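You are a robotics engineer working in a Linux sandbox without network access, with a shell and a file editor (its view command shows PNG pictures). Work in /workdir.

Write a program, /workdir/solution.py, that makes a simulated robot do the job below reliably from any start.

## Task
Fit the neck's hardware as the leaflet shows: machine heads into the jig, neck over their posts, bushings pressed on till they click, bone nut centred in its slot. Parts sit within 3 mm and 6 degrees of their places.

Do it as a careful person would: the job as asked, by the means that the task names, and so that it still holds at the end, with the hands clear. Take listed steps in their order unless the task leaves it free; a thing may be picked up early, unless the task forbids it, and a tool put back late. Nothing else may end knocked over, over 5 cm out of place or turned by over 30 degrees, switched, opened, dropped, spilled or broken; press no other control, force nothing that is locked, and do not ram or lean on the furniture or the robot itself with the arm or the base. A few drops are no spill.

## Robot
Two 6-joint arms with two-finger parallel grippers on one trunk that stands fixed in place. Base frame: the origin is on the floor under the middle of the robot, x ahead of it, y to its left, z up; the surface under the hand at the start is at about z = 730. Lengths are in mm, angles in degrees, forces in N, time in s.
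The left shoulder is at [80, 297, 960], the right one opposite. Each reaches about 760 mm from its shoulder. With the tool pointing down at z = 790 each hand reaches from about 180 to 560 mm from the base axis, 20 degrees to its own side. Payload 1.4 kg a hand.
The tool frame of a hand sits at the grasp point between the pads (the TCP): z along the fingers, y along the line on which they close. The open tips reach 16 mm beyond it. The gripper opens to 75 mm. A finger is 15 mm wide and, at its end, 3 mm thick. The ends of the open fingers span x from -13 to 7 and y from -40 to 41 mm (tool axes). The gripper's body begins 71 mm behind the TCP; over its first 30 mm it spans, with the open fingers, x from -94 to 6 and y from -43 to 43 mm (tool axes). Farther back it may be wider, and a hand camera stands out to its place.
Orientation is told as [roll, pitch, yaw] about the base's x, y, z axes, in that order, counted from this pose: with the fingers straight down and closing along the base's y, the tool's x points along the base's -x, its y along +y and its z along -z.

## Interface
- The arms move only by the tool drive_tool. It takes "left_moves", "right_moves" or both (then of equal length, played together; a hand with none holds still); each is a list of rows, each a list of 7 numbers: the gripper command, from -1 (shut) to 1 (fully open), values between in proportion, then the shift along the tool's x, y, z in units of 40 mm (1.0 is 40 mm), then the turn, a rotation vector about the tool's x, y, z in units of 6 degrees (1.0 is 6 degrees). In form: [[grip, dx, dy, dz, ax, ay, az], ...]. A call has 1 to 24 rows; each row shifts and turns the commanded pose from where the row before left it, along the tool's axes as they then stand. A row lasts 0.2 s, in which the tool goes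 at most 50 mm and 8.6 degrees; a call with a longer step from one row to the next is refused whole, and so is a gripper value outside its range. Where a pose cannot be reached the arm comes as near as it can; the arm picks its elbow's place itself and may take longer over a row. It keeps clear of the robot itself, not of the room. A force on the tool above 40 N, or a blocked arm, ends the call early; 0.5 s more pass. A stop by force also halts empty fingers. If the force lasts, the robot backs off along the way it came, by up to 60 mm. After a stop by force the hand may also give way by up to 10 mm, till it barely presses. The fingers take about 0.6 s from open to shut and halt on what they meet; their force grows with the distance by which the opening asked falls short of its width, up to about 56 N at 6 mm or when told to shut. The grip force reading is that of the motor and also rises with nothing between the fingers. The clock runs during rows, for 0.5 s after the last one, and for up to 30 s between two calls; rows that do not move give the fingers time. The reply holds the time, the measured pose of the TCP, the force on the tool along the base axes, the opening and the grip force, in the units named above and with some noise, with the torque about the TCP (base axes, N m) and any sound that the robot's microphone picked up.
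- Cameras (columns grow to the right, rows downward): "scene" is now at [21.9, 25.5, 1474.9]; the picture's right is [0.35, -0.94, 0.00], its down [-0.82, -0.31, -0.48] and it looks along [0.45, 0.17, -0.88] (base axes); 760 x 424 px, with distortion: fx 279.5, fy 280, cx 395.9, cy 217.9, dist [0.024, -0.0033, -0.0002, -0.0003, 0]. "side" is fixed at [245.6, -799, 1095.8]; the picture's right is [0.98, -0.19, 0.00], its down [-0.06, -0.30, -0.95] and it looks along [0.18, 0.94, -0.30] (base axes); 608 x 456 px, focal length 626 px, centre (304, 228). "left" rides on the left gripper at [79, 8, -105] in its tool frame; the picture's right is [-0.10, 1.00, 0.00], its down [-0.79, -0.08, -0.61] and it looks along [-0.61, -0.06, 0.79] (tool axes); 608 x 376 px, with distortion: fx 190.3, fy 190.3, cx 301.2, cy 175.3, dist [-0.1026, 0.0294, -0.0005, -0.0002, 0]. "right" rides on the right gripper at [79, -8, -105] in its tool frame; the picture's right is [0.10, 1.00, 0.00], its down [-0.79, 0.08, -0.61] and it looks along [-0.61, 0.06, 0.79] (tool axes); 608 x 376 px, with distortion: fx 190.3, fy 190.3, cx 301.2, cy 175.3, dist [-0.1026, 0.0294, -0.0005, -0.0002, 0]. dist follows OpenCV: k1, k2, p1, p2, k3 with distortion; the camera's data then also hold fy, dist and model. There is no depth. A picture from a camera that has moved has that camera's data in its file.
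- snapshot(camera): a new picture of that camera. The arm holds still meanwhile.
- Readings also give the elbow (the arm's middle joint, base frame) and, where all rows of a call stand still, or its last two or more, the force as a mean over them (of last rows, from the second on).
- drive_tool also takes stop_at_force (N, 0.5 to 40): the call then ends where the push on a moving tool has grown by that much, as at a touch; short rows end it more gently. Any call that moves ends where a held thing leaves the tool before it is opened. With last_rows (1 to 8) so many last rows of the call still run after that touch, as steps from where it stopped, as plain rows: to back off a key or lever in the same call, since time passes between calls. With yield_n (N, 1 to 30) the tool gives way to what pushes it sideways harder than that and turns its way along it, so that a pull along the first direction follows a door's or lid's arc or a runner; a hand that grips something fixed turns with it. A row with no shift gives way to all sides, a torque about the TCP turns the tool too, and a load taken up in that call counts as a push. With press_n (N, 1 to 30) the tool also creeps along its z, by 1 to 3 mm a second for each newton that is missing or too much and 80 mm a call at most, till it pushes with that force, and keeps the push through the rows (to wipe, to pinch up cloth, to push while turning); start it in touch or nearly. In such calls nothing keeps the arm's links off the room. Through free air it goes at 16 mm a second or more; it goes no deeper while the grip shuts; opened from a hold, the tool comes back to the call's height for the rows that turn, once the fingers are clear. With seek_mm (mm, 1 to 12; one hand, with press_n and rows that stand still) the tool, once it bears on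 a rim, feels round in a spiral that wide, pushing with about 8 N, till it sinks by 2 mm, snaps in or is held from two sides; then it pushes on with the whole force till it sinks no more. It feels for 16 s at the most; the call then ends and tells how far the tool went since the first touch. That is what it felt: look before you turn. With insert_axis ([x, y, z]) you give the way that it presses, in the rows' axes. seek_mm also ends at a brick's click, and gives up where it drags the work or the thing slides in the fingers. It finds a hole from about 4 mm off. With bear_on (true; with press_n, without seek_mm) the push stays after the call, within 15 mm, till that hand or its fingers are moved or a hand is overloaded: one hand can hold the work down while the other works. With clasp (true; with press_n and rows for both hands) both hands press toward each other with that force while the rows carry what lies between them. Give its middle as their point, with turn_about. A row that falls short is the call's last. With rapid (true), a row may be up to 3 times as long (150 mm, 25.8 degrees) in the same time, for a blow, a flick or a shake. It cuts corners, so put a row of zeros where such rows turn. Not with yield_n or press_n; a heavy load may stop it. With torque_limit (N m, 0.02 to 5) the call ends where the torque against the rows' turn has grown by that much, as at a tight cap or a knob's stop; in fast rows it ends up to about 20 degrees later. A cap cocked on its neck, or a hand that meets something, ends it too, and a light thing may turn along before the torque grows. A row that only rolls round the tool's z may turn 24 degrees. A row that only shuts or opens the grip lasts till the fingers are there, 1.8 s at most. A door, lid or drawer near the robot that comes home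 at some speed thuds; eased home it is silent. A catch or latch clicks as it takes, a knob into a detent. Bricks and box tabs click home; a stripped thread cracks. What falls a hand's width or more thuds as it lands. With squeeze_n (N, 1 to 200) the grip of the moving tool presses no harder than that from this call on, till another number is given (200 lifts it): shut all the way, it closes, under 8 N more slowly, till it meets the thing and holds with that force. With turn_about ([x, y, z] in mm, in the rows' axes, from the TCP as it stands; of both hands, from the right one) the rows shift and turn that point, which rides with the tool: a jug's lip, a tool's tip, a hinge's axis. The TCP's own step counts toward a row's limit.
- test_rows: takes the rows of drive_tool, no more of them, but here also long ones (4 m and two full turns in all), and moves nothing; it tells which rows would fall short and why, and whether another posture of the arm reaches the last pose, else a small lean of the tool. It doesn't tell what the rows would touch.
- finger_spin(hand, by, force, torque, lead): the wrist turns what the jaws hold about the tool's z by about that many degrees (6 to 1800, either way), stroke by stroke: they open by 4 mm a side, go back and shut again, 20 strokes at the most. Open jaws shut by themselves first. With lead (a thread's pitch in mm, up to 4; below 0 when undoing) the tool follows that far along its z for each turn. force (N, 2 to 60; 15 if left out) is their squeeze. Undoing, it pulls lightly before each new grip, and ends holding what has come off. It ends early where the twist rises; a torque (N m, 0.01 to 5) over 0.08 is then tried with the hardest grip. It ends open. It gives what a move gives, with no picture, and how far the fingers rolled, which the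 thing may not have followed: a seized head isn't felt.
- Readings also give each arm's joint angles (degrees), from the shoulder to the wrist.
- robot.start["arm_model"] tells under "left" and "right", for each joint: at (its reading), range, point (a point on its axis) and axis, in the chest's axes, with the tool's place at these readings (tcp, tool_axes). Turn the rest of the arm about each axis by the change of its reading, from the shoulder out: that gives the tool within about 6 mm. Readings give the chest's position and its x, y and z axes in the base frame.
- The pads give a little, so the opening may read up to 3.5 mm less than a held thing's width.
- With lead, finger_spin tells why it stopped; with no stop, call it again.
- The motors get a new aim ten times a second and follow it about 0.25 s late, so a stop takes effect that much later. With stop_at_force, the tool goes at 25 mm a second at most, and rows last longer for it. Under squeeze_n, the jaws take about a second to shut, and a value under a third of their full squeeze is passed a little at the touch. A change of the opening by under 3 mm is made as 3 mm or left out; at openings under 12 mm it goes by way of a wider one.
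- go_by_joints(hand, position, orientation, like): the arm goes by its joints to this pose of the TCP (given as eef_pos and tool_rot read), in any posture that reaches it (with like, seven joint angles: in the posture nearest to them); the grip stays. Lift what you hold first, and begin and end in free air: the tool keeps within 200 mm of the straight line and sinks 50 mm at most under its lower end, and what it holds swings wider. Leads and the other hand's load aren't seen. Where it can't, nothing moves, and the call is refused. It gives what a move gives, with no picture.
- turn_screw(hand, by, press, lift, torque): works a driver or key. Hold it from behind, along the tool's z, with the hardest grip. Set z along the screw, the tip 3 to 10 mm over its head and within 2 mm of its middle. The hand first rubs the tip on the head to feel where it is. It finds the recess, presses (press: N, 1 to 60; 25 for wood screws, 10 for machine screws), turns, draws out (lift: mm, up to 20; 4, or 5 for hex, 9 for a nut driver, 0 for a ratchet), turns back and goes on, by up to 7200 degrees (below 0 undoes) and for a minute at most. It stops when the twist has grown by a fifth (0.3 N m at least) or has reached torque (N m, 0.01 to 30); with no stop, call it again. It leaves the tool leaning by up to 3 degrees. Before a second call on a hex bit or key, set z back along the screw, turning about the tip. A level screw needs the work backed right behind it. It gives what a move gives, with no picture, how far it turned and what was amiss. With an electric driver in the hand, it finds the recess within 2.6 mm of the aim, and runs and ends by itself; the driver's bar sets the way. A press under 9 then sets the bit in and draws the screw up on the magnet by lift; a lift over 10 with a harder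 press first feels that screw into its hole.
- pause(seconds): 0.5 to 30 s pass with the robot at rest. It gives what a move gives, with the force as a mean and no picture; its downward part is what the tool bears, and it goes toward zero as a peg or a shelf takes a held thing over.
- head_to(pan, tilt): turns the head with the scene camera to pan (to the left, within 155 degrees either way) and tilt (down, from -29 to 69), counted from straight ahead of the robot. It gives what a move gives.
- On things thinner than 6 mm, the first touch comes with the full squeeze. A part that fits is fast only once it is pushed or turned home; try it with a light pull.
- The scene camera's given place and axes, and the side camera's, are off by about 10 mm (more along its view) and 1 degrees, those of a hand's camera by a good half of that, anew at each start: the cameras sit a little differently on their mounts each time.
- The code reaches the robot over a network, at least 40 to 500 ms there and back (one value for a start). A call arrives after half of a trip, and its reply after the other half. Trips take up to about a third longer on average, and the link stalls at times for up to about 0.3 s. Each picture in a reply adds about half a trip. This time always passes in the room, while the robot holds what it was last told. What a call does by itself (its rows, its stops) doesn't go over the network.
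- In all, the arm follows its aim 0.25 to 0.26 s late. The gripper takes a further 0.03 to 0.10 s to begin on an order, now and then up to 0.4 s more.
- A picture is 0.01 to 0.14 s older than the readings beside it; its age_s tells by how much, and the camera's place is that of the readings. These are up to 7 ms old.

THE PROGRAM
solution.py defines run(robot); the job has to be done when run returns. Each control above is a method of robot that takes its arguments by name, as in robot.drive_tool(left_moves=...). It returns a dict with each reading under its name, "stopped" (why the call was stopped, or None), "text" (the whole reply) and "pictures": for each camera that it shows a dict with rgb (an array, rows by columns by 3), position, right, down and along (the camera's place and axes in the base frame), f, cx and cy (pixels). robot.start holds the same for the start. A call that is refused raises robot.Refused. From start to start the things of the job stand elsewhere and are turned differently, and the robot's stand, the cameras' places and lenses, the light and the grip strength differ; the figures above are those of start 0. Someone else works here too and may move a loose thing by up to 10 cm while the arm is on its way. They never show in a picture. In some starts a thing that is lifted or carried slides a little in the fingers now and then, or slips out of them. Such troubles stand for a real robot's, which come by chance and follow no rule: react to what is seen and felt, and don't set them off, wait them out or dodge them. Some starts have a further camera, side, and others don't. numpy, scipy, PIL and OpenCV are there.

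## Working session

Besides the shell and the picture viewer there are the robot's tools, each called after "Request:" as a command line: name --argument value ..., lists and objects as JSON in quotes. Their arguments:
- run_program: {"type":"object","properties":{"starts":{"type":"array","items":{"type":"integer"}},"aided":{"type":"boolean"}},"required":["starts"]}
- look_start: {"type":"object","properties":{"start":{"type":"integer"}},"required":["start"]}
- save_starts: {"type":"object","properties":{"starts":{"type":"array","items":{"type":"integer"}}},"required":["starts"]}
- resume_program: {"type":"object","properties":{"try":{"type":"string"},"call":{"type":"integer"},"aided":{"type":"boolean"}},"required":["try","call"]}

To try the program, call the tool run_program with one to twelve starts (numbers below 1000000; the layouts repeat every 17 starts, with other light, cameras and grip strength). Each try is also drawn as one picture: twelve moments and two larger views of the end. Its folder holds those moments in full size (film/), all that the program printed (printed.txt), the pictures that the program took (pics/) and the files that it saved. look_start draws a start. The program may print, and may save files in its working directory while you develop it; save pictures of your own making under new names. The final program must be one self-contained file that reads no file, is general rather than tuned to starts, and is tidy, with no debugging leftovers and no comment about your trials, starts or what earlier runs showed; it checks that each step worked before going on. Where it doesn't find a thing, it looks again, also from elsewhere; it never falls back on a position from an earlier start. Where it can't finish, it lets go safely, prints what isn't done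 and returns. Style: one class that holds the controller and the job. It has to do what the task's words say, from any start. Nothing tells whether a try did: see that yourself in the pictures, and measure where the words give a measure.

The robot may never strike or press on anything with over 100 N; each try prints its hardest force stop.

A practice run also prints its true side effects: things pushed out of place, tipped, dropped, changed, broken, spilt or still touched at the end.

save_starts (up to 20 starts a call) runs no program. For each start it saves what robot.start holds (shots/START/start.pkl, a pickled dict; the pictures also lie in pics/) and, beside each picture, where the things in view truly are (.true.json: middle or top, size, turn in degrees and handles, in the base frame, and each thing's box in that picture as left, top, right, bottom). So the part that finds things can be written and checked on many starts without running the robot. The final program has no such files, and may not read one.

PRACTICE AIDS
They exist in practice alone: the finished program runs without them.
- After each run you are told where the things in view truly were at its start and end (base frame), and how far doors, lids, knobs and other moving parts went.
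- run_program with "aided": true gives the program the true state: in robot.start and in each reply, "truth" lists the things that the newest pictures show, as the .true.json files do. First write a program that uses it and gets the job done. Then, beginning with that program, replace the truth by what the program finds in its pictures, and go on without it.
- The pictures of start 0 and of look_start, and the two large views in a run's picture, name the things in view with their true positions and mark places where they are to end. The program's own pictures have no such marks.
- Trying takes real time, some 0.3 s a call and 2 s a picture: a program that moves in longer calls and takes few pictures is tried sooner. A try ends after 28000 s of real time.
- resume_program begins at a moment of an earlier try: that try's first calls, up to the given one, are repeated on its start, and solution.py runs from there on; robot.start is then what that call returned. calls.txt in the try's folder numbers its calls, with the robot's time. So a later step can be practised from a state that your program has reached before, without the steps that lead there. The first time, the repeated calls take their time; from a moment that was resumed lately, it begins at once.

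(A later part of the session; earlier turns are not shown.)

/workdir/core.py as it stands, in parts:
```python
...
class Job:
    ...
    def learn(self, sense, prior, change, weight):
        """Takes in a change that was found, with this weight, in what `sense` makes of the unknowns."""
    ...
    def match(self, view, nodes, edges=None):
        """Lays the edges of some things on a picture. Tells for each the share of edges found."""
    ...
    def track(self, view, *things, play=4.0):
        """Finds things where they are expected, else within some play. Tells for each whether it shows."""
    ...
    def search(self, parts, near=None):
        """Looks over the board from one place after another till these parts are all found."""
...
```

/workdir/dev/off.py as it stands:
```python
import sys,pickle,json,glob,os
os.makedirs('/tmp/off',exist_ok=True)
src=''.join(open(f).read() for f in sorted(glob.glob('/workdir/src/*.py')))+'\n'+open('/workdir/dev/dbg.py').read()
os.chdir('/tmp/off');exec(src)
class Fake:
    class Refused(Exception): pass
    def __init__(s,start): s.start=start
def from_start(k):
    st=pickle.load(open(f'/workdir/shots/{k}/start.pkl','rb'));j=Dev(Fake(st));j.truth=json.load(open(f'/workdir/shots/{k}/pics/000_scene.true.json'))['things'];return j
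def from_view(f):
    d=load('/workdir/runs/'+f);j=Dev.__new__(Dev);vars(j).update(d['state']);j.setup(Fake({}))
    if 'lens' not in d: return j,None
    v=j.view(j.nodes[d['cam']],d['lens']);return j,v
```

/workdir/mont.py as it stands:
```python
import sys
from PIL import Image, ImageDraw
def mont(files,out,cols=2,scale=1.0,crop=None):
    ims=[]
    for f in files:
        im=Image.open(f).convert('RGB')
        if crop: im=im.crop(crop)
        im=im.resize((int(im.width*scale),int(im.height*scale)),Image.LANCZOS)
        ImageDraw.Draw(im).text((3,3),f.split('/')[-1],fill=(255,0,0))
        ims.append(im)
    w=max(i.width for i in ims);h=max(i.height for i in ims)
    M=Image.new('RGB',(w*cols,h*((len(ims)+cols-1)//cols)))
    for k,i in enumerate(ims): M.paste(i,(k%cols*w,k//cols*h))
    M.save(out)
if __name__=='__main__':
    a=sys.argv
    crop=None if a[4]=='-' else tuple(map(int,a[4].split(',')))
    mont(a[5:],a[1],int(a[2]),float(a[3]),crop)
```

```bash
cd /workdir && sed -n 592,640p runs/026_start29/log.txt | cut -c1-220; echo; sed -n 761,813p runs/026_start29/log.txt | cut -c1-200
```

```text
PLAN bush17 [379.6 236.4 747.2 y0.8 l0.0] left from [377.2 237.0 766.9 y-14 t20] to bass11 [497.5 14.0 793.0 y-28 t20] cpu 0.3
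    moved 17 short [-0.11 -0.07  0.53 -0.59 -0.02  0.11] [-0.3 -0.3 -2. ] F [-1.4, 0.4, -0.5]
    moved 19 short [ 0.06 -0.3  -0.26 -0.18 -0.44  0.01] [ 2.8 -2.2  2.8] F [-0.4, 0.8, -0.3]
VIEW 81 left t=685.1 call=356 cpu=77 [372.8 240.0 818.9 y-14 t19]
    match boar5 jig6 neck7 [1.   0.87 0.89] [152. 755. 698.] surp 0.9 [ 0.84 -0.25  0.25  0.01 -0.1  -0.05]
    match bush17 [0.88] [42.] surp 0.5 [ 0.09  0.42 -0.01 -0.02  0.06 -0.02]
      bush17 True [-0.0 -17.9 8.0 y0.0 l0.0] err [-0.   0.1 -0. ] true bras [394.0, 232.0, 752.0] y90.0 l0
    moved 6 short [ 0.07  0.06  0.21 -0.67 -0.24  0.15] [ 0.7 -1.4 -0.6] F [0.7, -0.8, -0.6]
VIEW 82 left t=688.5 call=358 cpu=77 [386.8 236.4 786.1 y-14 t23]
    match boar5 jig6 neck7 [1.   0.88 0.87] [113. 749. 649.] surp 1.3 [ 0.59 -0.51 -0.75  0.1   0.03 -0.07]
    match bush17 [0.83] [51.] surp 0.3 [ 0.12 -0.06 -0.01  0.01  0.1  -0.  ]
      bush17 True [0.0 -17.8 8.0 y0.0 l0.0] err [ 0.   0.2 -0. ] true bras [394.0, 232.0, 752.0] y90.0 l0
    trim 3.3 -> [-0.48  0.43] yaw 0.13 1 kicks [1.4 1.6 0.8 1.4 2.5 1.3]
    moved 11 short [-0.01  0.36 -0.16  0.33  0.21 -0.01] [-1.1  0.9 -1.6] F [0.6, 0.5, -0.8]
   in hand bush17 [2.64 1.01 0.67]
    fingers 0 -> 13.4
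    moved 5 short [ 0.05  0.26 -0.29  0.25  0.    0.03] [ 0.3 -0.4 -0.5] F [0.2, -0.7, -0.3]
VIEW 83 left t=698.6 call=363 cpu=78 [379.4 237.2 788.9 y-14 t21]
    match boar5 jig6 neck7 [1.   0.9  0.89] [127. 707. 624.] surp 0.9 [ 0.5  -0.04 -0.36  0.02  0.    0.14]
    match bush17 [0.62] [40.] surp 0.4 [-0.18  0.01 -0.32  0.03  0.08  0.04]
      bush17 True [-0.3 -17.5 28.5 y0.1 l0.5] err [-0.3  0.5  0.5] true bras [394.0, 232.0, 772.0] y111.0 l6
    moved 16 short [-0.06 -0.51  1.21 -0.89  0.11 -0.15] [-0.2  1.3 -1. ] F [2.9, -1.8, 0.6]
VIEW 84 left t=705.8 call=366 cpu=78 [500.2 11.4 838.3 y-28 t21]
    match boar5 jig6 neck7 [0.92 0.58 0.84] [520. 223. 715.] surp 2.3 [-1.78  1.47  0.52  0.02  0.08 -0.09]
    match boar5 jig6 neck7 [0.93 0.58 0.83] [520. 223. 722.] surp 2.3 [-1.89  1.59  0.4  -0.01  0.07 -0.04]
    match bass11 [0.84] [23.] surp 0.3 [ 0.28  0.02  0.01  0.02 -0.01 -0.16]
      bass11 True [117.1 -243.4 15.2 y1.0 l0.1] err [ 0.1 -0.1  0.7] true bass [527.0, 5.0, 772.0] y-89.0 l0
    match bush17 [0.38] [39.] surp 0.3 [ 0.06 -0.04 -0.17  0.08  0.11  0.03]
    match bush17 [0.44] [38.] surp 0.7 [ 2.04 -0.78 -1.66 -0.06 -1.72  0.57]
      bush17 False [119.8 -246.2 77.2 y-13.7 l0.1] err [-1.2  0.8  1.2] true bras [515.0, 3.0, 820.0] y97.0 l6
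    match bush17 [0.38] [39.] surp 0.3 [ 0.06 -0.04 -0.17  0.08  0.11  0.03]
    match bush17 [0.61] [36.] surp 1.3 [  8.75  -3.68  -6.3   -7.35 -14.77   1.67]
      bush17 False [119.8 -246.2 77.2 y-13.7 l0.1] err [-1.2  0.8  1.2] true bras [515.0, 3.0, 820.0] y97.0 l6
TROUBLE a bushing is not in the fingers as it should be call 366 view 84
MARK trouble call=366 t=705.8
SETDOWN bush17
    moved 13 short [ 0.15  0.42 -0.81  0.28 -0.    0.  ] [ 1.8 -2.7  0.4] F [-1.6, -0.4, -0.1]
VIEW 85 left t=713.1 call=369 cpu=79 [378.3 63.5 785.9 y-29 t21]
    match boar5 jig6 neck7 [1.   0.95 0.86] [242. 514. 530.] surp 1.3 [ 0.33  0.31 -0.93  0.05 -0.14  0.11]
    match bush17 [0.54] [40.] surp 0.3 [ 0.06 -0.06  0.02 -0.05 -0.28  0.05]
    match bush17 [0.68] [41.] surp 0.5 [ 1.43 -0.71 -0.84 -0.82 -2.82  0.56]
      bush17 True [-4.0 -191.5 26.1 y-15.0 l0.1] err [-0.  -0.5  0.1] true bras [390.0, 59.0, 770.0] y96.0 l6
    moved 4 short [-0.11 -0.01 -0.02  0.06 -0.14  0.03] [0.2 0.3 0.1] F [-1.1, 0.4, 0.0]
    moved 7 short [ 0.12  0.57  0.02 -0.4   0.09 -0.  ] [-0.6 -0.2 -3.6] F [-1.4, 1.8, 2.1]
   release bush17 on boar5 [0.5 -194.8 -0.5 y-15.0 l0.2] w 13.4
    fingers 28 -> 28.2
    moved 6 short [-0.   -0.12  0.16  0.12  0.   -0.  ] [-1.   0.8  0. ] F [0.7, -0.5, 0.2]
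MARK carry call=373 t=723.3
PLAN bush17 [382.7 59.7 739.2 y-14.2 l0.0] left from [380.5 60.9 758.8 y-29 t20] to bass11 [497.8 13.9 792.9 y-28 t20] cpu 0.7

PLAN bush15 [378.8 276.6 747.1 y0.9 l0.0] left from [375.4 276.6 766.4 y1 t25] to bass12 [497.7 -21.7 792.5 y-43 t25] cpu 0.3
    moved 18 short [ 0.13 -0.2   0.41 -0.61  0.14  0.32] [ 0.1 -0.5 -0.1] F [0.6, 0.5, 0.2]
VIEW 101 left t=850.9 call=439 cpu=92 [375.0 278.0 821.4 y1 t25]
    match boar5 jig6 neck7 [1.   0.83 0.85] [124. 927. 846.] surp 1.3 [ 0.72 -0.13  0.51  0.12  0.   -0.15]
    match bush15 [0.82] [44.] surp 0.4 [ 0.12  0.33 -0.   -0.03  0.07 -0.03]
      bush15 True [-0.1 22.1 8.0 y-0.0 l0.0] err [-0.1  0.1 -0. ] true bras [394.0, 272.0, 752.0] y90.0 l0
    moved 6 short [ 0.   -0.21 -0.03  0.23  0.12  0.17] [-0.1  0.2  1. ] F [0.0, 0.2, -0.1]
VIEW 102 left t=854.2 call=441 cpu=93 [386.5 275.4 784.3 y1 t28]
    match boar5 jig6 neck7 [0.   0.74 0.79] [   0. 1050.  775.] surp 1.8 [ 0.96 -0.51 -1.25  0.06  0.06 -0.11]
    match bush15 [0.8] [51.] surp 0.5 [ 0.15  0.18  0.04 -0.07  0.09 -0.02]
      bush15 True [0.0 22.1 8.0 y-0.0 l0.0] err [0.  0.1 0. ] true bras [394.0, 272.0, 752.0] y90.0 l0
    trim 1.3 -> [-0.68 -0.02] yaw 0.19 4 kicks [0.7 1.5 0.8 1.7 1.9 1.3]
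    moved 11 short [ 0.05 -0.1  -0.17  0.41  0.08 -0.09] [-0.1  0.   0.7] F [0.4, 0.2, 0.0]
   in hand bush15 [ 0.69  0.15 -1.13]
    fingers 0 -> 13.4
    moved 5 short [-0.1   0.35 -0.32  0.71 -0.06  0.03] [-1.4  0.5 -1.3] F [0.3, -0.6, -0.7]
VIEW 103 left t=868.7 call=449 cpu=94 [378.3 276.0 786.8 y1 t26]
    match boar5 jig6 neck7 [0.47 0.76 0.82] [  39. 1062.  775.] surp 1.0 [ 0.42 -0.19 -0.32  0.07  0.06 -0.11]
    match bush15 [0.95] [31.] surp 0.3 [ 0.22 -0.02  0.09  0.1   0.05  0.02]
      bush15 True [2.0 21.6 29.5 y-0.0 l0.7] err [-0.1  0.6  0.5] true bras [396.0, 271.0, 773.0] y90.0 l2
    moved 20 short [-0.27  0.54 -0.77  0.92 -0.28 -0.29] [ 0.2  2.2 -1.8] F [-1.3, 0.9, -1.1]
VIEW 104 left t=876.9 call=452 cpu=94 [498.8 -24.7 836.2 y-43 t26]
    match boar5 jig6 neck7 [0.92 0.73 0.85] [470. 136. 498.] surp 1.5 [-0.83  1.06 -0.45 -0.06 -0.02  0.07]
    match bass12 [0.79] [29.] surp 0.3 [ 0.27  0.04  0.01  0.03 -0.02  0.17]
      bass12 True [116.5 -280.6 15.2 y1.6 l0.1] err [-0.5 -0.2  0.7] true bass [527.0, -32.0, 772.0] y-89.0 l0
    match bush15 [0.37] [35.] surp 0.3 [ 0.05 -0.01 -0.16  0.03  0.14  0.01]
    match bush15 [0.59] [35.] surp 0.8 [ 1.26 -0.16 -1.68  0.27  4.36  0.23]
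      bush15 False [118.2 -284.6 78.7 y-43.7 l0.6] err [-0.8  0.4  0.7] true bras [513.0, -35.0, 822.0] y46.0 l2
    match bush15 [0.37] [35.] surp 0.3 [ 0.05 -0.01 -0.16  0.03  0.14  0.01]
    match bush15 [0.71] [33.] surp 1.0 [ 5.96 -0.79 -4.51  0.55  0.65  0.74]
      bush15 True [122.0 -289.3 74.3 y-42.9 l0.8] err [ 3.  -4.4 -3.7] true bras [513.0, -35.0, 822.0] y46.0 l2
    moved 7 short [ 0.03 -0.4   0.97 -0.26  0.07 -0.11] [-2.4  1.8 -1.4] F [1.0, -0.8, -0.8]
VIEW 105 left t=880.5 call=454 cpu=95 [497.5 -19.4 822.7 y-43 t27]
    match boar5 jig6 neck7 [0.99 0.58 0.87] [336. 184. 447.] surp 1.2 [-0.02  0.31 -0.17 -0.07 -0.01  0.09]
    match boar5 jig6 neck7 [0.96 0.57 0.87] [310. 184. 444.] surp 0.5 [-0.04  0.17  0.15 -0.01 -0.02 -0.04]
    match bass12 [0.78] [24.] surp 0.4 [ 0.1  -0.05  0.03  0.   -0.05 -0.09]
      bass12 True [116.7 -280.6 15.2 y1.4 l0.1] err [-0.3 -0.2  0.7] true bass [527.0, -32.0, 772.0] y-89.0 l0
    match bush15 [0.71] [33.] surp 0.5 [ 1.98 -0.3  -1.14 -0.35 -1.23  0.26]
      bush15 True [121.1 -285.4 59.5 y-43.2 l2.3] err [ 5.  -6.3 -4.5] true bras [510.0, -29.0, 808.0] y46.0 l2
    trim 5.1 -> [0.19 0.04] yaw 0.05 4 kicks [1.2 1.1 0.8 1.7 2.  1.3]
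VIEW 106 left t=887.4 call=459 cpu=96 [494.1 -16.6 821.7 y-44 t26]
    match boar5 jig6 neck7 [0.98 0.64 0.85] [319. 178. 500.] surp 0.6 [-0.42  0.01 -0.14 -0.04  0.    0.01]
    match bass12 [0.75] [22.] surp 0.4 [-0.02  0.04 -0.01 -0.01 -0.09 -0.25]
      bass12 True [116.7 -280.5 15.2 y1.2 l0.2] err [-0.3 -0.1  0.7] true bass [527.0, -32.0, 772.0] y-89.0 l0
    match bush15 [0.68] [32.] surp 0.2 [ 0.58 -0.12 -0.36 -0.1  -0.38  0.07]
      bush15 True [118.6 -282.3 58.2 y-43.6 l1.7] err [ 5.5 -7.2 -4.8] true bras [507.0, -25.0, 807.0] y45.0 l2
    trim 1.1 -> [-0.19  0.37] yaw -0.25 7 kicks [1.9 1.1 0.8 1.  2.1 1.3]
    moved 10 short [ 0.02  0.15  0.72 -1.28 -0.    0.  ] [ 0.6 -0.7 -3.8] F [1.3, -0.4, 4.1]
   release bush15 on bass12 [-1.4 1.3 18.6 y-44.7 l0.5] w 13.4
    fingers 28 -> 27.5
    moved 6 short [-0.02 -0.1   0.14 -0.14 -0.08 -0.  ] [ 0.1 -0.1  0.3] F [1.0, -0.9, 0.0]
CARRIED bush15 True
MARK press call=469 t=906.1
```

```bash
cd /workdir && cat crop.py | head -20; python crop.py v/a.png 4 4 255,95,355,175 runs/026_start29/im/{083,084,103,104}.pkl runs/026_start32/im/{099,112}.pkl runs/026_start19/im/{075,078}.pkl && python mont.py v/b.png 4 2 510,190,710,350 runs/026_start29/im/{083,084,103,104}.jpg runs/026_start32/im/{099,112}.jpg runs/026_start19/im/{075,078}.jpg
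```

```text
import sys,pickle,cv2,numpy as np
# crop.py out cols scale x0,y0,x1,y1 pkl...
class U(pickle.Unpickler):
    def persistent_load(s,k): return k
a=sys.argv;x0,y0,x1,y1=map(int,a[4].split(','));k=float(a[3]);cols=int(a[2]);ims=[]
for f in a[5:]:
    im=U(open(f,'rb')).load()['lens']['rgb'][y0:y1,x0:x1,::-1]
    im=cv2.resize(im,None,fx=k,fy=k,interpolation=cv2.INTER_CUBIC);cv2.putText(im,f.split('/')[1][:12]+' '+f[-7:-4],(3,12),0,.45,(0,0,255));ims.append(im)
while len(ims)%cols: ims.append(ims[0]*0)
cv2.imwrite(a[1],np.vstack([np.hstack(ims[i:i+cols]) for i in range(0,len(ims),cols)]))
```

View /workdir/v/a.png

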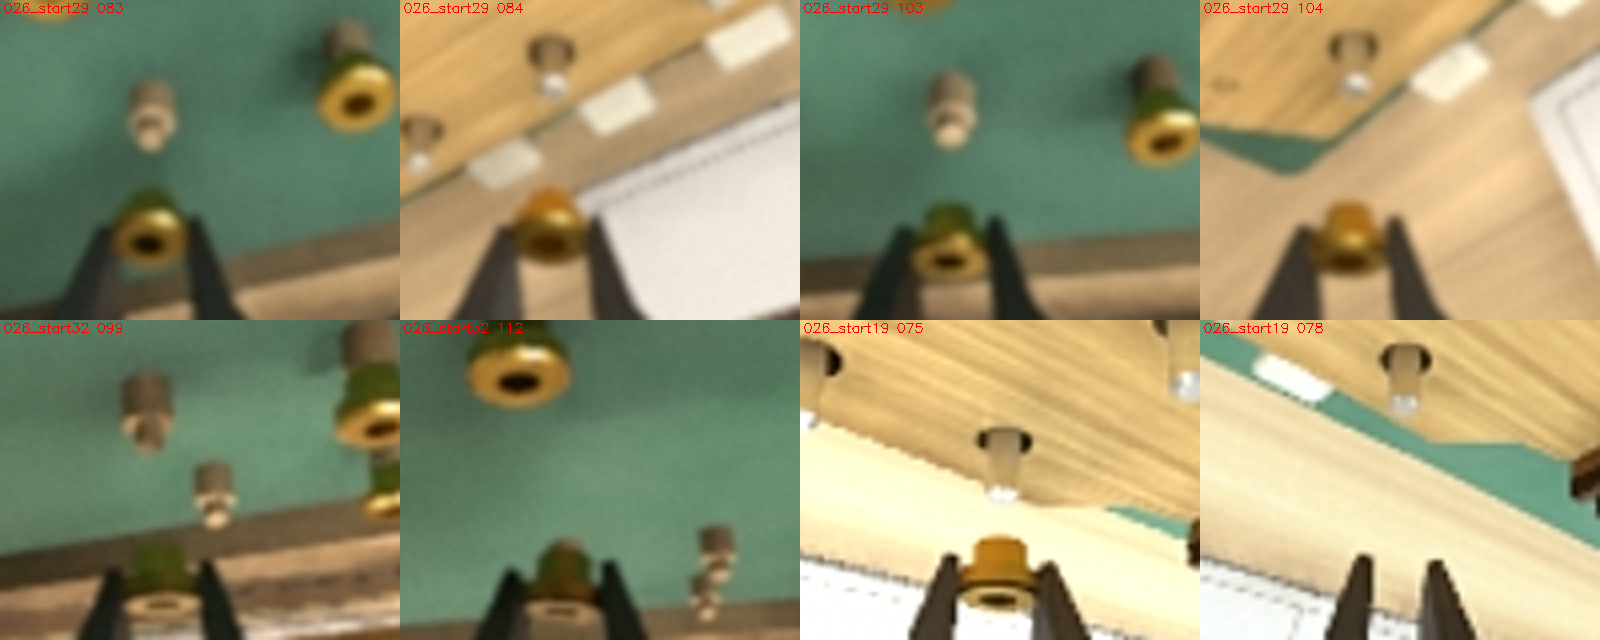

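View /workdir/v/b.png

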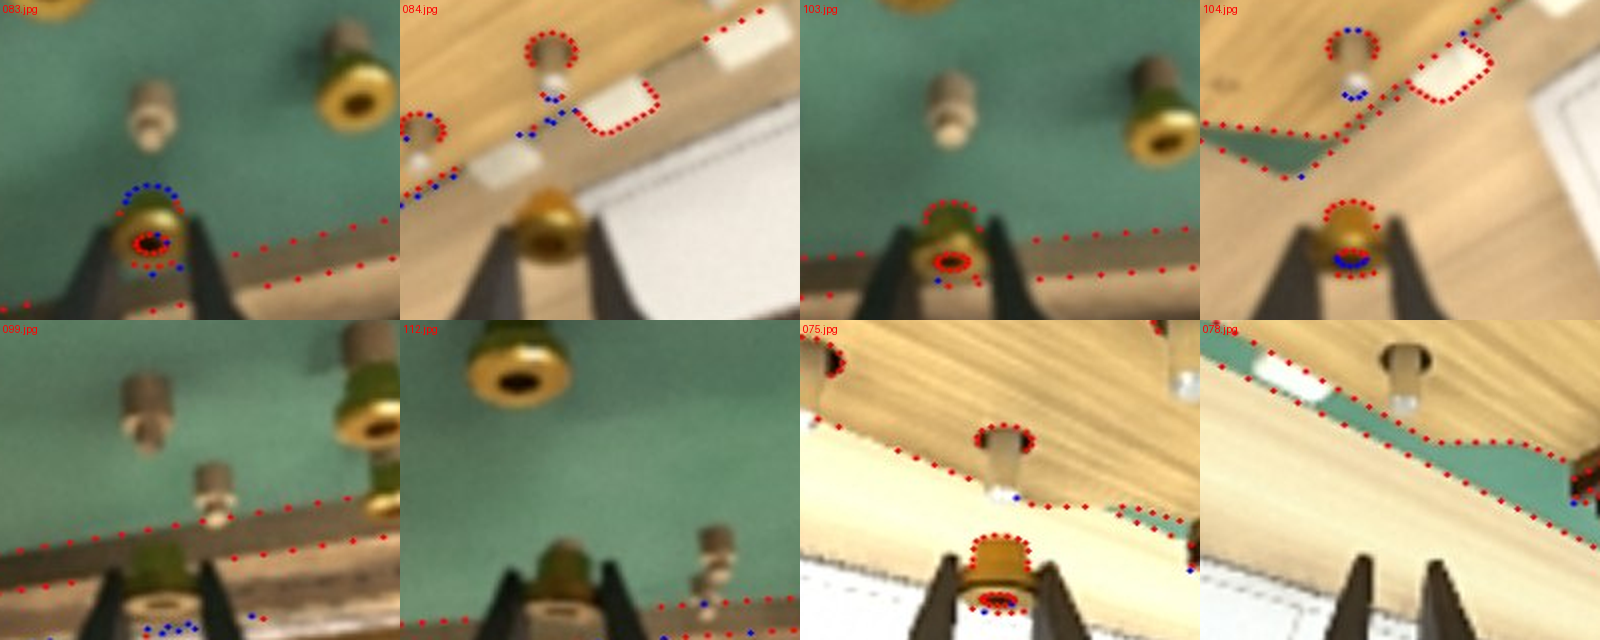

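```bash
cd /workdir && cat dev/second.py; python dev/second.py runs/02[456]_*/log.txt | cut -c1-230 | head -60
```

```text
import re,sys
for f in sys.argv[1:]:
    L=open(f).read().split('\n');held=None;view=None
    for i,l in enumerate(L):
        if l.startswith('VIEW'): view=l.split()[1]
        if l.startswith('   in hand'): held=l.split()[2]
        if l.startswith('   release'): held=None
        m=re.match(r'    match (\w+) \[([\d. ]+)\] \[(.*?)\]',l);m2=re.match(r'    match (\w+) \[([\d. ]+)\] \[(.*?)\] surp (\S+) (.*)',L[i+1]) if i+2<len(L) else None
        if m and m2 and m[1]==m2[1] and L[i+2].startswith('      '+m[1]):
            a,b,la,lb=float(m[2]),float(m2[2]),float(m[3]),float(m2[3]);g=b*lb/max(la,lb)-a
            e=re.search(r'err (\[.*?\])',L[i+2])
            print(f[5:16],view,m[1],'HELD' if held==m[1] else '    ',a,b,la,lb,'TAKEN '+m2[5] if g>.12 else '',e[1] if e else '')
024_start9/ 110 nut8 HELD 0.59 0.84 46.0 50.0 TAKEN [ 5.96  0.21  2.75 -1.47 -3.56  0.8 ] [5.6 0.1 2.5]
025_start1/ 33 treb12 HELD 0.58 0.6 124.0 120.0  [-0.7  0.3 -0.4]
025_start1/ 71 bass14 HELD 0.51 0.53 80.0 79.0  [0.2 0.3 0.9]
025_start1/ 158 nut8 HELD 0.16 0.8 24.0 35.0 TAKEN [-2.47 -0.18 -2.88 -0.03 -8.67  0.44] [-3.3 -0.4 -2.9]
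025_start13 36 bass9 HELD 0.56 0.66 72.0 67.0  [-0.3  0.3  0. ]
025_start13 40 bass10 HELD 0.59 0.62 81.0 80.0  [-0.3 -0.3  0.3]
025_start13 110 bush16      0.0 0.0 50.0 50.0  [40.5 79.4 -0. ]
025_start13 110 bush16      0.0 0.0 50.0 50.0  [40.5 79.4 -0. ]
025_start7/ 12 treb14      0.14 0.4 155.0 159.0 TAKEN [ 3.48  1.77 -0.    0.    0.   -6.52] [0.4 0.2 0.5]
025_start7/ 13 treb14      0.32 0.31 177.0 176.0  [0.4 0.1 0.5]
025_start7/ 13 treb14      0.32 0.29 177.0 176.0  [0.4 0.1 0.5]
025_start7/ 52 bass9 HELD 0.58 0.58 73.0 72.0  [0.1 0.8 0.5]
025_start7/ 94 bush15      0.49 0.69 45.0 44.0 TAKEN [ 1.5   1.64  0.   -0.11  0.05  0.28] [1.4 1.3 0. ]
025_start7/ 135 bush17      0.0 0.0 41.0 41.0  [  3.7 -76.5  -0. ]
025_start7/ 135 bush17      0.0 0.0 41.0 44.0  [  3.7 -76.5  -0. ]
025_start7/ 152 nut8 HELD 0.53 0.9 22.0 50.0 TAKEN [ -2.18  -0.49  -2.71   1.11 -10.86  -1.49] [-1.9  0.7 -2.7]
025_start8/ 23 treb13 HELD 0.56 0.75 131.0 158.0 TAKEN [ 1.75 -0.88  2.34  4.14  2.77 -1.89] [-2.9  3.3  1. ]
025_start8/ 38 treb13 HELD 0.59 0.73 129.0 154.0 TAKEN [ 1.46 -0.4   1.38  3.99  1.95 -0.95] [-2.3  3.1  1.2]
025_start8/ 53 treb13 HELD 0.57 0.73 138.0 156.0 TAKEN [ 2.25 -1.21  1.88  3.09  1.82 -0.9 ] [-3.8  4.3  2.3]
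025_start8/ 68 treb13 HELD 0.52 0.59 128.0 140.0  [-0.8  0.9 -0. ]
025_start8/ 69 treb13 HELD 0.59 0.69 123.0 123.0  [-0.8  0.6  0.5]
025_start8/ 78 treb14 HELD 0.58 0.66 125.0 129.0  [0.1 0.4 0.1]
025_start8/ 79 treb14 HELD 0.54 0.7 120.0 128.0 TAKEN [ 1.23  3.76  1.3   5.07  1.12 -3.86] [-1.7 -0.8  1.5]
025_start8/ 80 treb14 HELD 0.59 0.59 115.0 117.0  [-2.1 -0.3  0.8]
025_start8/ 81 treb14 HELD 0.58 0.56 106.0 100.0  [-1.9 -0.7  1.8]
025_start8/ 82 treb14 HELD 0.53 0.66 114.0 125.0 TAKEN [ 0.11 -2.24  0.12 -3.58 -0.2   1.77] [-2.  -0.7  1.1]
025_start8/ 83 treb14 HELD 0.55 0.5 122.0 121.0  [-1.2 -0.3  0.9]
025_start8/ 90 treb14 HELD 0.59 0.56 111.0 117.0  [-1.   0.4  0.9]
025_start8/ 95 treb14 HELD 0.58 0.62 120.0 122.0  [-0.7 -0.1 -0.1]
025_start8/ 96 treb14 HELD 0.53 0.59 116.0 119.0  [-0.7 -0.   0.4]
025_start8/ 101 bass9 HELD 0.59 0.44 68.0 80.0  [-0.6  1.3  0.7]
025_start8/ 104 bass11      0.47 0.51 75.0 72.0  [0.9 2.5 1. ]
025_start8/ 105 bass11      0.48 0.61 82.0 83.0 TAKEN [ 0.29 -1.46 -0.44  4.02 -1.37  0.59] [-1.3  1.2  0.6]
025_start8/ 106 bass11 HELD 0.57 0.58 69.0 70.0  [-0.2  1.7  0.3]
025_start8/ 107 bass11 HELD 0.41 0.52 70.0 69.0  [-2.1  1.2  0.8]
025_start8/ 108 bass11 HELD 0.47 0.47 70.0 65.0  [-2.4  1.3  0.8]
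025_start8/ 109 bass11 HELD 0.51 0.38 69.0 83.0  [-2.   1.3  0.5]
026_start21 48 bass14 HELD 0.56 1.0 129.0 135.0 TAKEN [  0.96  -2.16  -2.41 -11.31  -3.39   2.86] [ 0.2 -0.  -1.5]
026_start21 51 bass14 HELD 0.04 0.95 86.0 98.0 TAKEN [-6.13 -1.84 -3.31 -2.93 11.06 -0.35] [-0.8 -1.3  1. ]
026_start21 52 bass14 HELD 0.1 0.78 68.0 62.0 TAKEN [-0.93 -0.21 -3.23 -0.2   1.17  2.8 ] [-1.8 -0.4  0.6]
026_start22 39 bass9 HELD 0.57 0.6 66.0 63.0  [-0.  -0.3  0. ]
026_start23 44 bass11 HELD 0.58 0.65 69.0 69.0  [ 0.3 -0.3 -0.6]
026_start23 107 bush16 HELD 0.0 0.9 29.0 38.0 TAKEN [-1.28 -2.09 -3.43  2.55  0.59  0.45] [ 0.5  0.3 -0.5]
026_start25 25 treb12 HELD 0.55 0.57 124.0 125.0  [ 0.3 -0.2 -0. ]
026_start26 52 bass14 HELD 0.6 0.67 81.0 79.0  [-0.5  0.1 -0.3]
026_start26 55 bass11      0.0 0.0 144.0 144.0  [-78.4   9.3 -14.5]
026_start26 55 bass11      0.0 0.0 144.0 144.0  [-78.4   9.3 -14.5]
026_start28 17 treb13      0.0 0.0 163.0 163.0  [ 39.5 -31.5   0.5]
026_start28 17 treb13      0.0 0.35 163.0 144.0 TAKEN [ 15.51 -40.32   0.01   0.    -0.     9.38] [ 39.5 -31.5   0.5]
026_start28 50 bass9 HELD 0.59 0.62 65.0 55.0  [ 0.2 -0.1  0.2]
026_start29 13 treb14 HELD 0.3 0.98 177.0 201.0 TAKEN [-4.55  2.82 -8.    7.43 12.62 -4.31] [-0.2  1.7  1.4]
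026_start29 21 treb14      0.01 0.91 106.0 144.0 TAKEN [-11.63   6.12  12.99   3.49   7.8   -6.37] [ 0.1 -0.8  0.1]
026_start29 29 treb13 HELD 0.42 0.83 136.0 142.0 TAKEN [-0.48  0.38 -0.21  0.57  0.49 -4.95] [-0.5  0.5  1.1]
026_start29 53 bass11 HELD 0.55 0.59 74.0 75.0  [-1.3  1.5  1.2]
026_start29 63 bass12 HELD 0.59 0.57 87.0 82.0  [-0.4  0.4  0.8]
026_start29 84 bush17 HELD 0.38 0.44 39.0 38.0  [-1.2  0.8  1.2]
026_start29 84 bush17 HELD 0.38 0.61 39.0 36.0 TAKEN [  8.75  -3.68  -6.3   -7.35 -14.77   1.67] [-1.2  0.8  1.2]
026_start29 85 bush17 HELD 0.54 0.68 40.0 41.0 TAKEN [ 1.43 -0.71 -0.84 -0.82 -2.82  0.56] [-0.  -0.5  0.1]
026_start29 91 bush17 HELD 0.59 0.67 35.0 36.0  [-0.2  0.   0.3]
026_start29 97 bush19 HELD 0.44 0.53 34.0 35.0  [-1.3  0.7  1. ]
```

```bash
cd /workdir && cat > dev/puts.py <<'EOF'
import sys,re,numpy as np
np.set_printoptions(precision=1,suppress=True,linewidth=200)
rows={}
for f in sys.argv[1:]:
    cur=None
    for l in open(f):
        if l.startswith('PLAN'):
            m=re.search(r'PLAN (\D+)\d+ .* to (\D+)\d+ \[(\S+) (\S+) \S+ y(\S+) t(\S+)\]',l);cur=dict(kind=m[1],to=m[2],tilt=int(m[6]),n=0,held=False,shorts=[])
        elif cur and 'in hand' in l: cur['held']=True
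        elif cur and cur['held'] and l.startswith('    moved') and prev.startswith('    trim'):
            cur['n']+=1;cur['shorts'].append(re.findall(r'\[(.*?)\]',l)[1].split())
        elif cur and 'release' in l:
            if cur['to']!='boar':
                m=re.search(r'\[(\S+) (\S+) (\S+) y',l);cur['at']=np.array([float(x) for x in m.groups()]);cur['f']=f.split('/')[1];rows.setdefault(cur['kind'].replace('bass','treb'),[]).append(cur)
            cur=None
        prev=l
for k,R in rows.items():
    print(k,len(R),'attempts',np.bincount([r['n'] for r in R]))
    at=np.array([r['at'] for r in R])
    if k=='treb': at[:,0]=abs(at[:,0])-21;at[:,1]=(at[:,1]+18.5)%37-18.5;at[:,2]-=15
    if k=='nut8': at-=[0,91.7,20]
    print('  pct',*[np.percentile(at[:,i],[0,5,50,95,100]) for i in range(3)])
    if k=='bush':
        for t in sorted({r['tilt'] for r in R}): print('   tilt',t,[r['n'] for r in R if r['tilt']==t])
    for r in R:
        if r['n']>1: print('    ',r['f'],r['tilt'],r['at'],[' '.join(s) for s in r['shorts']])
EOF
python dev/puts.py runs/02[456]_*/log.txt
```

```text
bush 98 attempts [ 3 88  5  2]
  pct [-139.    -1.5   -0.2    1.4    7.8] [-194.8   -1.5    0.     0.9    3.8] [-0.5 20.3 22.4 24.9 30.6]
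   tilt 15 [1, 1, 1, 1, 1, 1, 1, 1, 1, 1, 1]
   tilt 20 [1, 1, 1, 1, 1, 1, 1, 1, 1, 1, 1, 1, 1, 1, 1, 1, 1, 1, 1, 1, 1, 1, 1, 0, 1, 1, 1, 1]
   tilt 25 [1, 1, 1, 1, 1, 1, 1, 1, 2, 2, 1, 1, 1, 1, 1, 1, 1, 1, 1, 1, 1, 1, 1, 1, 1, 1]
   tilt 30 [1, 1, 1, 1, 1, 1, 1, 1, 1, 1, 1, 1, 1, 1, 1, 2, 1, 1, 1]
   tilt 35 [2, 1, 1, 1, 3, 1, 1, 1]
   tilt 40 [1, 3, 0, 2, 0, 1]
     025_start1 35 [-0.4  0.4 23. ] ['-1.8 -1.5 -21.3', '-0.8 -0.7 -8.5']
     025_start7 25 [-1.8 -0.8 21.4] ['-2. -1. -19.6', '-2.1 -1.3 -6.7']
     025_start7 25 [-1.2  0.2 21.2] ['-2.2 -1.9 -20.2', '-2. -0.5 -6.5']
     026_start19 35 [ 7.8  3.8 29.9] ['-1.6 -0.7 -19.7', '-1.8 -0.7 -19.8', '-5.9 -3.2 -14.8']
     026_start25 40 [ 7.8 -2.9 30.6] ['-2.2 1.1 -20.1', '-2. 1.8 -20.3', '-6.1 3.2 -15.7']
     026_start31 30 [ 0.8  0.4 23.4] ['-1.8 -0.3 -18.1', '-1.5 -0.9 -8.6']
     026_start32 40 [ 0.4  0.  25.8] ['-2.6 0.2 -19.7', '-1.2 0.3 -11.3']
treb 114 attempts [  2 100   5   0   1   1   0   0   1   0   4]
  pct [-4.8 -0.7  0.2  7.2 28.4] [-5.  -1.4 -0.1  1.  17.2] [-14.3  -1.    0.    0.8   6.5]
     025_start1 25 [-21.1  38.6  14.5] ['-0.1 -1.3 -8.1', '-1.3 -1. -8.3', '-0.7 -0.3 -9.2', '-2.1 -1.9 -7.9', '-1.3 -0.5 -3.9']
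     025_start1 20 [-22.8   1.7  15.7] ['-1. -0.6 -9.4', '-0. -0.9 -8.7', '-1. -0.7 -10.5', '-1.1 -1.7 -4.9']
     025_start1 25 [ 20.  -36.7  15.3] ['-0.8 -0.9 -9.', '0.2 -0.5 -4.5']
     025_start13 30 [21.3 37.3 14.7] ['-1.9 -0.7 -8.2', '-1.5 -0.3 -4.1']
     025_start8 35 [ -39.4 -150.8    1.3] ['-0.5 1.4 -11.8', '-2.8 1.8 -12.5', '-4.6 2.8 -12.5', '-1.3 0.5 -10.6', '0.3 1.3 -9.8', '-1.4 0.6 -11.4', '-4.9 2.7 -11.8', '-2.2 0.1 -10.5', '-3.3 1.3 -12.', '-0.9 1.9 -5.8']
     025_start8 35 [ -39.1 -151.     1.9] ['-3.6 2. -12.7', '-1. 0. -7.1', '-5.5 1.8 -12.2', '-1.6 0.5 -10.6', '-0.7 0.8 -11.3', '-4.6 2.6 -12.4', '-5.8 3. -12.3', '-3.6 2.4 -12.2', '-3.8 1.5 -12.1', '-1. 1.7 -6.3']
     025_start8 35 [ -38.2 -150.4    2. ] ['-3.9 1.2 -12.7', '-1.4 0.6 -12.1', '-4.1 0.9 -12.8', '-1.4 0.7 -11.4', '-3.7 2.5 -12.5', '-4.6 1.9 -12.2', '-4.9 2. -12.7', '-5.3 3.3 -12.5', '-5.5 3.2 -12.8', '-0.9 0.9 -11.3']
     025_start8 35 [ -39.1 -148.2    0.7] ['-2.1 0.2 -10.5', '-4.7 -1.9 -11.2', '-4.5 -2.3 -11.2', '-1.4 -0. -8.7', '-1.3 -1.5 -10.4', '-0.2 -1.5 -9.5', '-4.7 -1.9 -10.5', '-1.2 -0.9 -8.6', '-4.3 -1.6 -10.7', '-2.2 -1.8 -9.8']
     026_start19 25 [-20.3  -0.6  14.4] ['-2.4 -1.1 -8.4', '-1.6 -0. -3.6']
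     026_start21 20 [ 18.  -37.5  16.3] ['-0.7 -0.8 -9.6', '-5.2 -1.8 -10.5', '-4.9 -2.3 -10.5', '-1.1 -0.6 -10.', '-4.9 -2.1 -11.2', '-5.6 -2. -11.1', '-5.7 -2.4 -11.', '-1.1 -0.5 -5.6']
     026_start25 40 [20.7 37.1 15.3] ['-1.2 0.5 -8.6', '-0.9 0. -5.']
     026_start29 15 [-16.2  32.   10.2] ['-0.3 -0.5 -7.5', '-0.5 0.9 -13.3']
neck 17 attempts [ 0 17]
  pct [-0.7 -0.5  0.4  1.3  1.4] [-1.8 -1.5 -0.2  0.4  0.5] [25.5 25.9 27.9 29.5 29.7]
nut 21 attempts [11  8  1  0  0  1]
  pct [-129.1 -128.6   -1.6    1.5   55.2] [-195.6 -195.5   91.2  134.8  158.3] [-1.2 -0.9 18.8 50.5 79.5]
     026_start26 20 [ 0.8 92.5 20.7] ['-1.2 -0.7 -8.', '-0.9 -0.7 -7.8', '-0.7 -0.1 -8.2', '-1.2 0. -7.9', '-1.2 -1. -4.9']
     026_start31 35 [ 1.5 93.5 18.7] ['-1.9 -1.7 -7.9', '-2.3 -1.8 -3.1']
```

```bash
cd /workdir && cat > dev/onpost.py <<'EOF'
exec(open('/workdir/dev/off.py').read())
import re
for f in sorted(glob.glob('/workdir/runs/026_*/log.txt')):
    L=open(f).read().split('\n');out=[];last=None
    for i,l in enumerate(L):
        if l.startswith('CARRIED bush'): b=int(l.split()[1][4:])
        if l.startswith('MARK press') and L[i-1].startswith('CARRIED'):
            vs=[int(x.split()[1]) for x in L[i:i+12] if x.startswith('VIEW')][:2];o=[]
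            for n in vs:
                j,v=from_view(f.split('/')[3]+'/im/%03d.pkl'%n)
                j.track(v,j.board,j.jig,j.neck);p=j.nodes[b];r=j.match(v,[p])
                if r.lesson is not None: j.learn(*r.lesson)
                o.append('%.2f/%d z%.1f'%(r.share[0],r.length[0],p.local[2,3]))
            out.append('%d: '%vs[0]+' '.join(o))
    print(f.split('/')[3],' | '.join(out))
EOF
python dev/onpost.py
```

```text
026_start19 78: 0.18/12 z21.4 0.31/19 z21.9
026_start21 92: 1.00/12 z19.6 1.00/12 z19.9 | 107: 1.00/11 z19.7 0.95/12 z19.8 | 118: 0.94/12 z19.7 1.00/12 z19.9 | 130: 1.00/12 z20.2 1.00/13 z20.2 | 141: 0.98/12 z20.1 0.97/13 z20.1 | 153: 1.00/12 z20.3 1.00/13 z20.3
026_start22 68: 0.93/13 z20.0 0.93/14 z20.1 | 75: 1.00/13 z19.8 1.00/13 z19.8 | 82: 0.97/13 z19.9 1.00/15 z19.9 | 89: 1.00/13 z20.3 1.00/14 z20.3 | 100: 0.87/15 z20.1 0.90/16 z20.1 | 108: 0.93/14 z20.4 0.98/15 z20.4
026_start23 67: 0.93/13 z20.1 1.00/14 z20.0 | 74: 1.00/13 z20.1 1.00/14 z20.0 | 82: 1.00/13 z20.0 1.00/14 z20.0 | 91: 0.86/13 z20.5 1.00/13 z20.3 | 103: 0.83/15 z19.9 0.87/16 z20.0 | 111: 0.88/14 z20.2 0.93/16 z20.0
026_start25 89: 0.23/8 z20.9 0.57/9 z20.9
026_start26 84: 1.00/12 z19.5 1.00/13 z19.6 | 93: 1.00/12 z19.9 0.00/0 z19.0 | 100: 1.00/12 z20.0 1.00/13 z19.7 | 107: 0.93/14 z20.2 0.93/16 z20.2 | 114: 0.93/14 z20.3 0.92/16 z20.2 | 121: 0.89/14 z20.5 0.89/16 z20.3
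026_start27 73: 0.92/12 z19.4 0.85/12 z19.6 | 80: 1.00/11 z19.9 0.92/12 z20.0 | 91: 0.87/14 z20.2 0.86/14 z20.4 | 98: 1.00/12 z20.7 0.99/14 z20.6 | 110: 0.92/14 z20.5 1.00/14 z20.3 | 121: 1.00/13 z20.1 0.99/14 z19.9
026_start28 83: 1.00/13 z20.1 0.88/13 z20.1 | 91: 0.93/12 z20.2 0.92/13 z20.3 | 98: 0.93/12 z20.1 0.93/13 z20.0 | 105: 0.93/12 z20.4 0.99/13 z20.4 | 117: 0.87/14 z20.0 0.93/16 z19.9 | 124: 1.00/11 z20.4 1.00/12 z20.5
026_start29 92: 0.93/13 z19.3 0.90/15 z19.6 | 99: 0.87/15 z19.6 0.94/15 z19.6 | 107: 0.34/14 z21.1 0.35/14 z20.9
026_start31 130: 0.92/12 z19.7 0.85/13 z19.8 | 141: 0.68/8 z22.8 0.64/9 z22.7 | 149: 1.00/14 z20.0 0.93/14 z20.1 | 157: 1.00/12 z20.5 1.00/13 z20.2 | 169: 0.87/15 z20.6 0.87/16 z20.4 | 180: 0.91/15 z20.5 0.93/15 z20.3
026_start32 95: 0.89/9 z22.3 0.77/11 z22.5 | 107: 1.00/12 z20.3 0.83/9 z20.2 | 120: 1.00/12 z20.1 1.00/10 z20.1 | 127: 1.00/13 z20.0 1.00/14 z20.1 | 135: 1.00/13 z20.2 1.00/15 z20.3 | 146: 1.00/13 z20.1 1.00/14 z20.2
026_start33 77: 0.93/13 z20.3 0.87/13 z20.3 | 84: 1.00/13 z20.4 1.00/13 z20.4 | 91: 1.00/12 z20.2 0.93/13 z20.4 | 98: 0.72/13 z23.0 0.74/11 z23.0 | 106: 1.00/12 z20.7 1.00/13 z20.6 | 114: 0.91/10 z23.0 0.66/10 z22.5
```

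```bash
cd /workdir && grep -nE "VIEW|choose bush|SEARCH|TROUBLE|FOUND bush" runs/026_start31/log.txt | head -60 | cut -c1-170; grep -n '!!' runs/026_start29/log.txt | grep -v "snap\|blocked" | head -5 | cut -c1-300; grep -n -i "force" runs/026_start29/printed.txt runs/026_start29/calls.txt | head -5 | cut -c1-300
```

```text
1:VIEW 0 left t=0.0 call=0 cpu=0 [291.3 163.3 1009.8 y-0 t-0]
3:VIEW 1 right t=0.0 call=0 cpu=1 [307.3 -125.8 956.2 y1 t-0]
7:VIEW 2 scene t=11.1 call=5 cpu=1 [0.0 0.0 0.0 y-180 t-0]
11:SEARCH None
13:VIEW 3 right t=21.7 call=8 cpu=7 [465.6 -231.5 863.5 y15 t0]
36:VIEW 4 right t=32.3 call=11 cpu=14 [457.6 -106.2 858.7 y30 t5]
66:VIEW 5 left t=51.9 call=16 cpu=22 [450.2 42.2 859.1 y-30 t10]
73:   choose bush15 False [-42.6 22.0 8.0 y0.0 l0.0] 
76:   choose bush15 True [-42.5 -18.1 8.0 y0.0 l0.0] err [-0.5 -0.1  0. ] true bras [452.0, 82.0, 752.0] y90.0 l0
79:   choose bush16 True [-42.6 62.3 8.0 y-0.0 l0.0] err [-0.6  0.3  0. ] true bras [452.0, 162.0, 752.0] y90.0 l0
82:   choose bush17 True [-0.6 22.3 8.0 y-0.0 l0.0] err [-0.5  0.3  0. ] true bras [494.0, 122.0, 752.0] y90.0 l0
85:   choose bush18 True [-0.6 -18.0 8.0 y-0.0 l0.0] err [-0.6  0.   0. ] true bras [494.0, 82.0, 752.0] y90.0 l0
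88:   choose bush19 True [-0.7 62.3 8.0 y-0.0 l0.0] err [-0.7  0.3  0. ] true bras [494.0, 162.0, 752.0] y90.0 l0
90:VIEW 6 left t=62.9 call=20 cpu=28 [465.6 161.1 863.0 y-0 t-0]
94:   choose bush20 False [-42.6 23.0 8.0 y0.0 l0.0] 
100:VIEW 7 right t=74.6 call=24 cpu=32 [394.2 -299.1 859.4 y0 t-5]
111:VIEW 8 right t=82.1 call=28 cpu=35 [391.8 -164.8 859.6 y30 t-5]
114:VIEW 9 right t=87.5 call=32 cpu=36 [384.2 -38.4 861.4 y45 t0]
118:VIEW 10 left t=99.5 call=37 cpu=36 [384.0 89.1 859.7 y-30 t0]
121:VIEW 11 left t=105.2 call=41 cpu=37 [393.2 218.1 856.2 y-15 t-6]
124:VIEW 12 left t=111.0 call=45 cpu=38 [393.5 353.4 860.6 y15 t-5]
128:VIEW 13 right t=119.7 call=50 cpu=39 [532.1 -298.4 857.5 y-0 t15]
131:VIEW 14 right t=123.3 call=53 cpu=39 [532.1 -176.9 856.6 y15 t15]
134:VIEW 15 right t=127.2 call=56 cpu=40 [518.1 -65.6 847.3 y30 t25]
138:VIEW 16 left t=140.2 call=61 cpu=41 [522.9 102.7 852.4 y-15 t20]
141:VIEW 17 left t=144.1 call=64 cpu=42 [533.7 221.5 857.3 y0 t15]
144:VIEW 18 left t=148.1 call=67 cpu=42 [533.9 344.0 856.4 y15 t15]
146:TROUBLE a bushing is not to be found call 67 view 18
148:SEARCH None
151:VIEW 19 right t=156.6 call=71 cpu=43 [461.5 -227.5 859.1 y15 t0]
154:VIEW 20 right t=160.4 call=74 cpu=43 [453.2 -103.6 857.8 y30 t5]
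158:VIEW 21 left t=172.5 call=79 cpu=44 [444.2 43.3 859.0 y-30 t10]
161:   choose bush20 False [-42.6 22.0 8.0 y0.0 l0.0] 
163:VIEW 22 left t=177.6 call=83 cpu=45 [463.2 159.7 861.3 y-15 t0]
166:   choose bush20 False [-42.6 23.0 8.0 y0.0 l0.0] 
169:VIEW 23 right t=186.0 call=87 cpu=46 [392.0 -299.4 858.9 y-0 t-5]
172:VIEW 24 right t=191.5 call=91 cpu=46 [390.7 -164.2 860.6 y30 t-5]
175:VIEW 25 right t=196.8 call=95 cpu=47 [381.8 -35.8 861.0 y45 t0]
179:VIEW 26 left t=207.1 call=99 cpu=47 [382.3 91.5 860.4 y-30 t-0]
182:VIEW 27 left t=211.7 call=102 cpu=49 [391.0 220.9 856.8 y-15 t-5]
185:VIEW 28 left t=217.2 call=106 cpu=49 [391.2 353.2 863.4 y15 t-5]
189:VIEW 29 right t=226.0 call=111 cpu=50 [531.2 -299.3 856.1 y-0 t15]
192:VIEW 30 right t=229.3 call=114 cpu=50 [532.7 -176.5 858.2 y15 t15]
195:VIEW 31 right t=233.1 call=117 cpu=51 [519.0 -63.1 849.3 y30 t25]
199:VIEW 32 left t=245.8 call=122 cpu=51 [522.6 102.7 850.6 y-15 t20]
202:VIEW 33 left t=249.2 call=125 cpu=52 [528.8 225.0 856.3 y0 t15]
205:   choose bush20 False [-41.6 26.0 8.0 y0.0 l0.0] 
207:VIEW 34 left t=253.0 call=128 cpu=52 [534.5 345.6 854.5 y15 t15]
209:TROUBLE a bushing is not to be found call 128 view 34
211:SEARCH None
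214:VIEW 35 right t=263.0 call=133 cpu=53 [461.4 -228.6 860.7 y15 t-0]
217:VIEW 36 right t=266.7 call=136 cpu=54 [449.6 -102.7 859.2 y30 t5]
221:VIEW 37 left t=279.2 call=141 cpu=54 [443.5 40.3 858.7 y-30 t10]
224:   choose bush20 False [-42.6 22.0 8.0 y0.0 l0.0] 
226:VIEW 38 left t=284.3 call=145 cpu=55 [462.0 161.7 859.7 y-15 t0]
229:   choose bush20 False [-44.1 24.5 8.0 y0.0 l0.0] 
232:VIEW 39 right t=294.2 call=150 cpu=56 [393.3 -300.2 858.3 y0 t-5]
235:VIEW 40 right t=299.6 call=154 cpu=56 [389.2 -160.9 860.9 y30 t-5]
238:VIEW 41 right t=302.9 call=157 cpu=57 [383.8 -38.6 862.0 y45 t0]
242:VIEW 42 left t=313.5 call=161 cpu=57 [381.7 90.4 860.6 y-30 t-0]
179:   !! stopped in row 24 (left hand): the force on the tool passed its limit at 40 N (the readings are from after the stop); the commanded pose is now the measured one ['stopped in row 24 (left hand): the force on the tool passed its limit at 40 N (the readings are from after the stop); the comma
```

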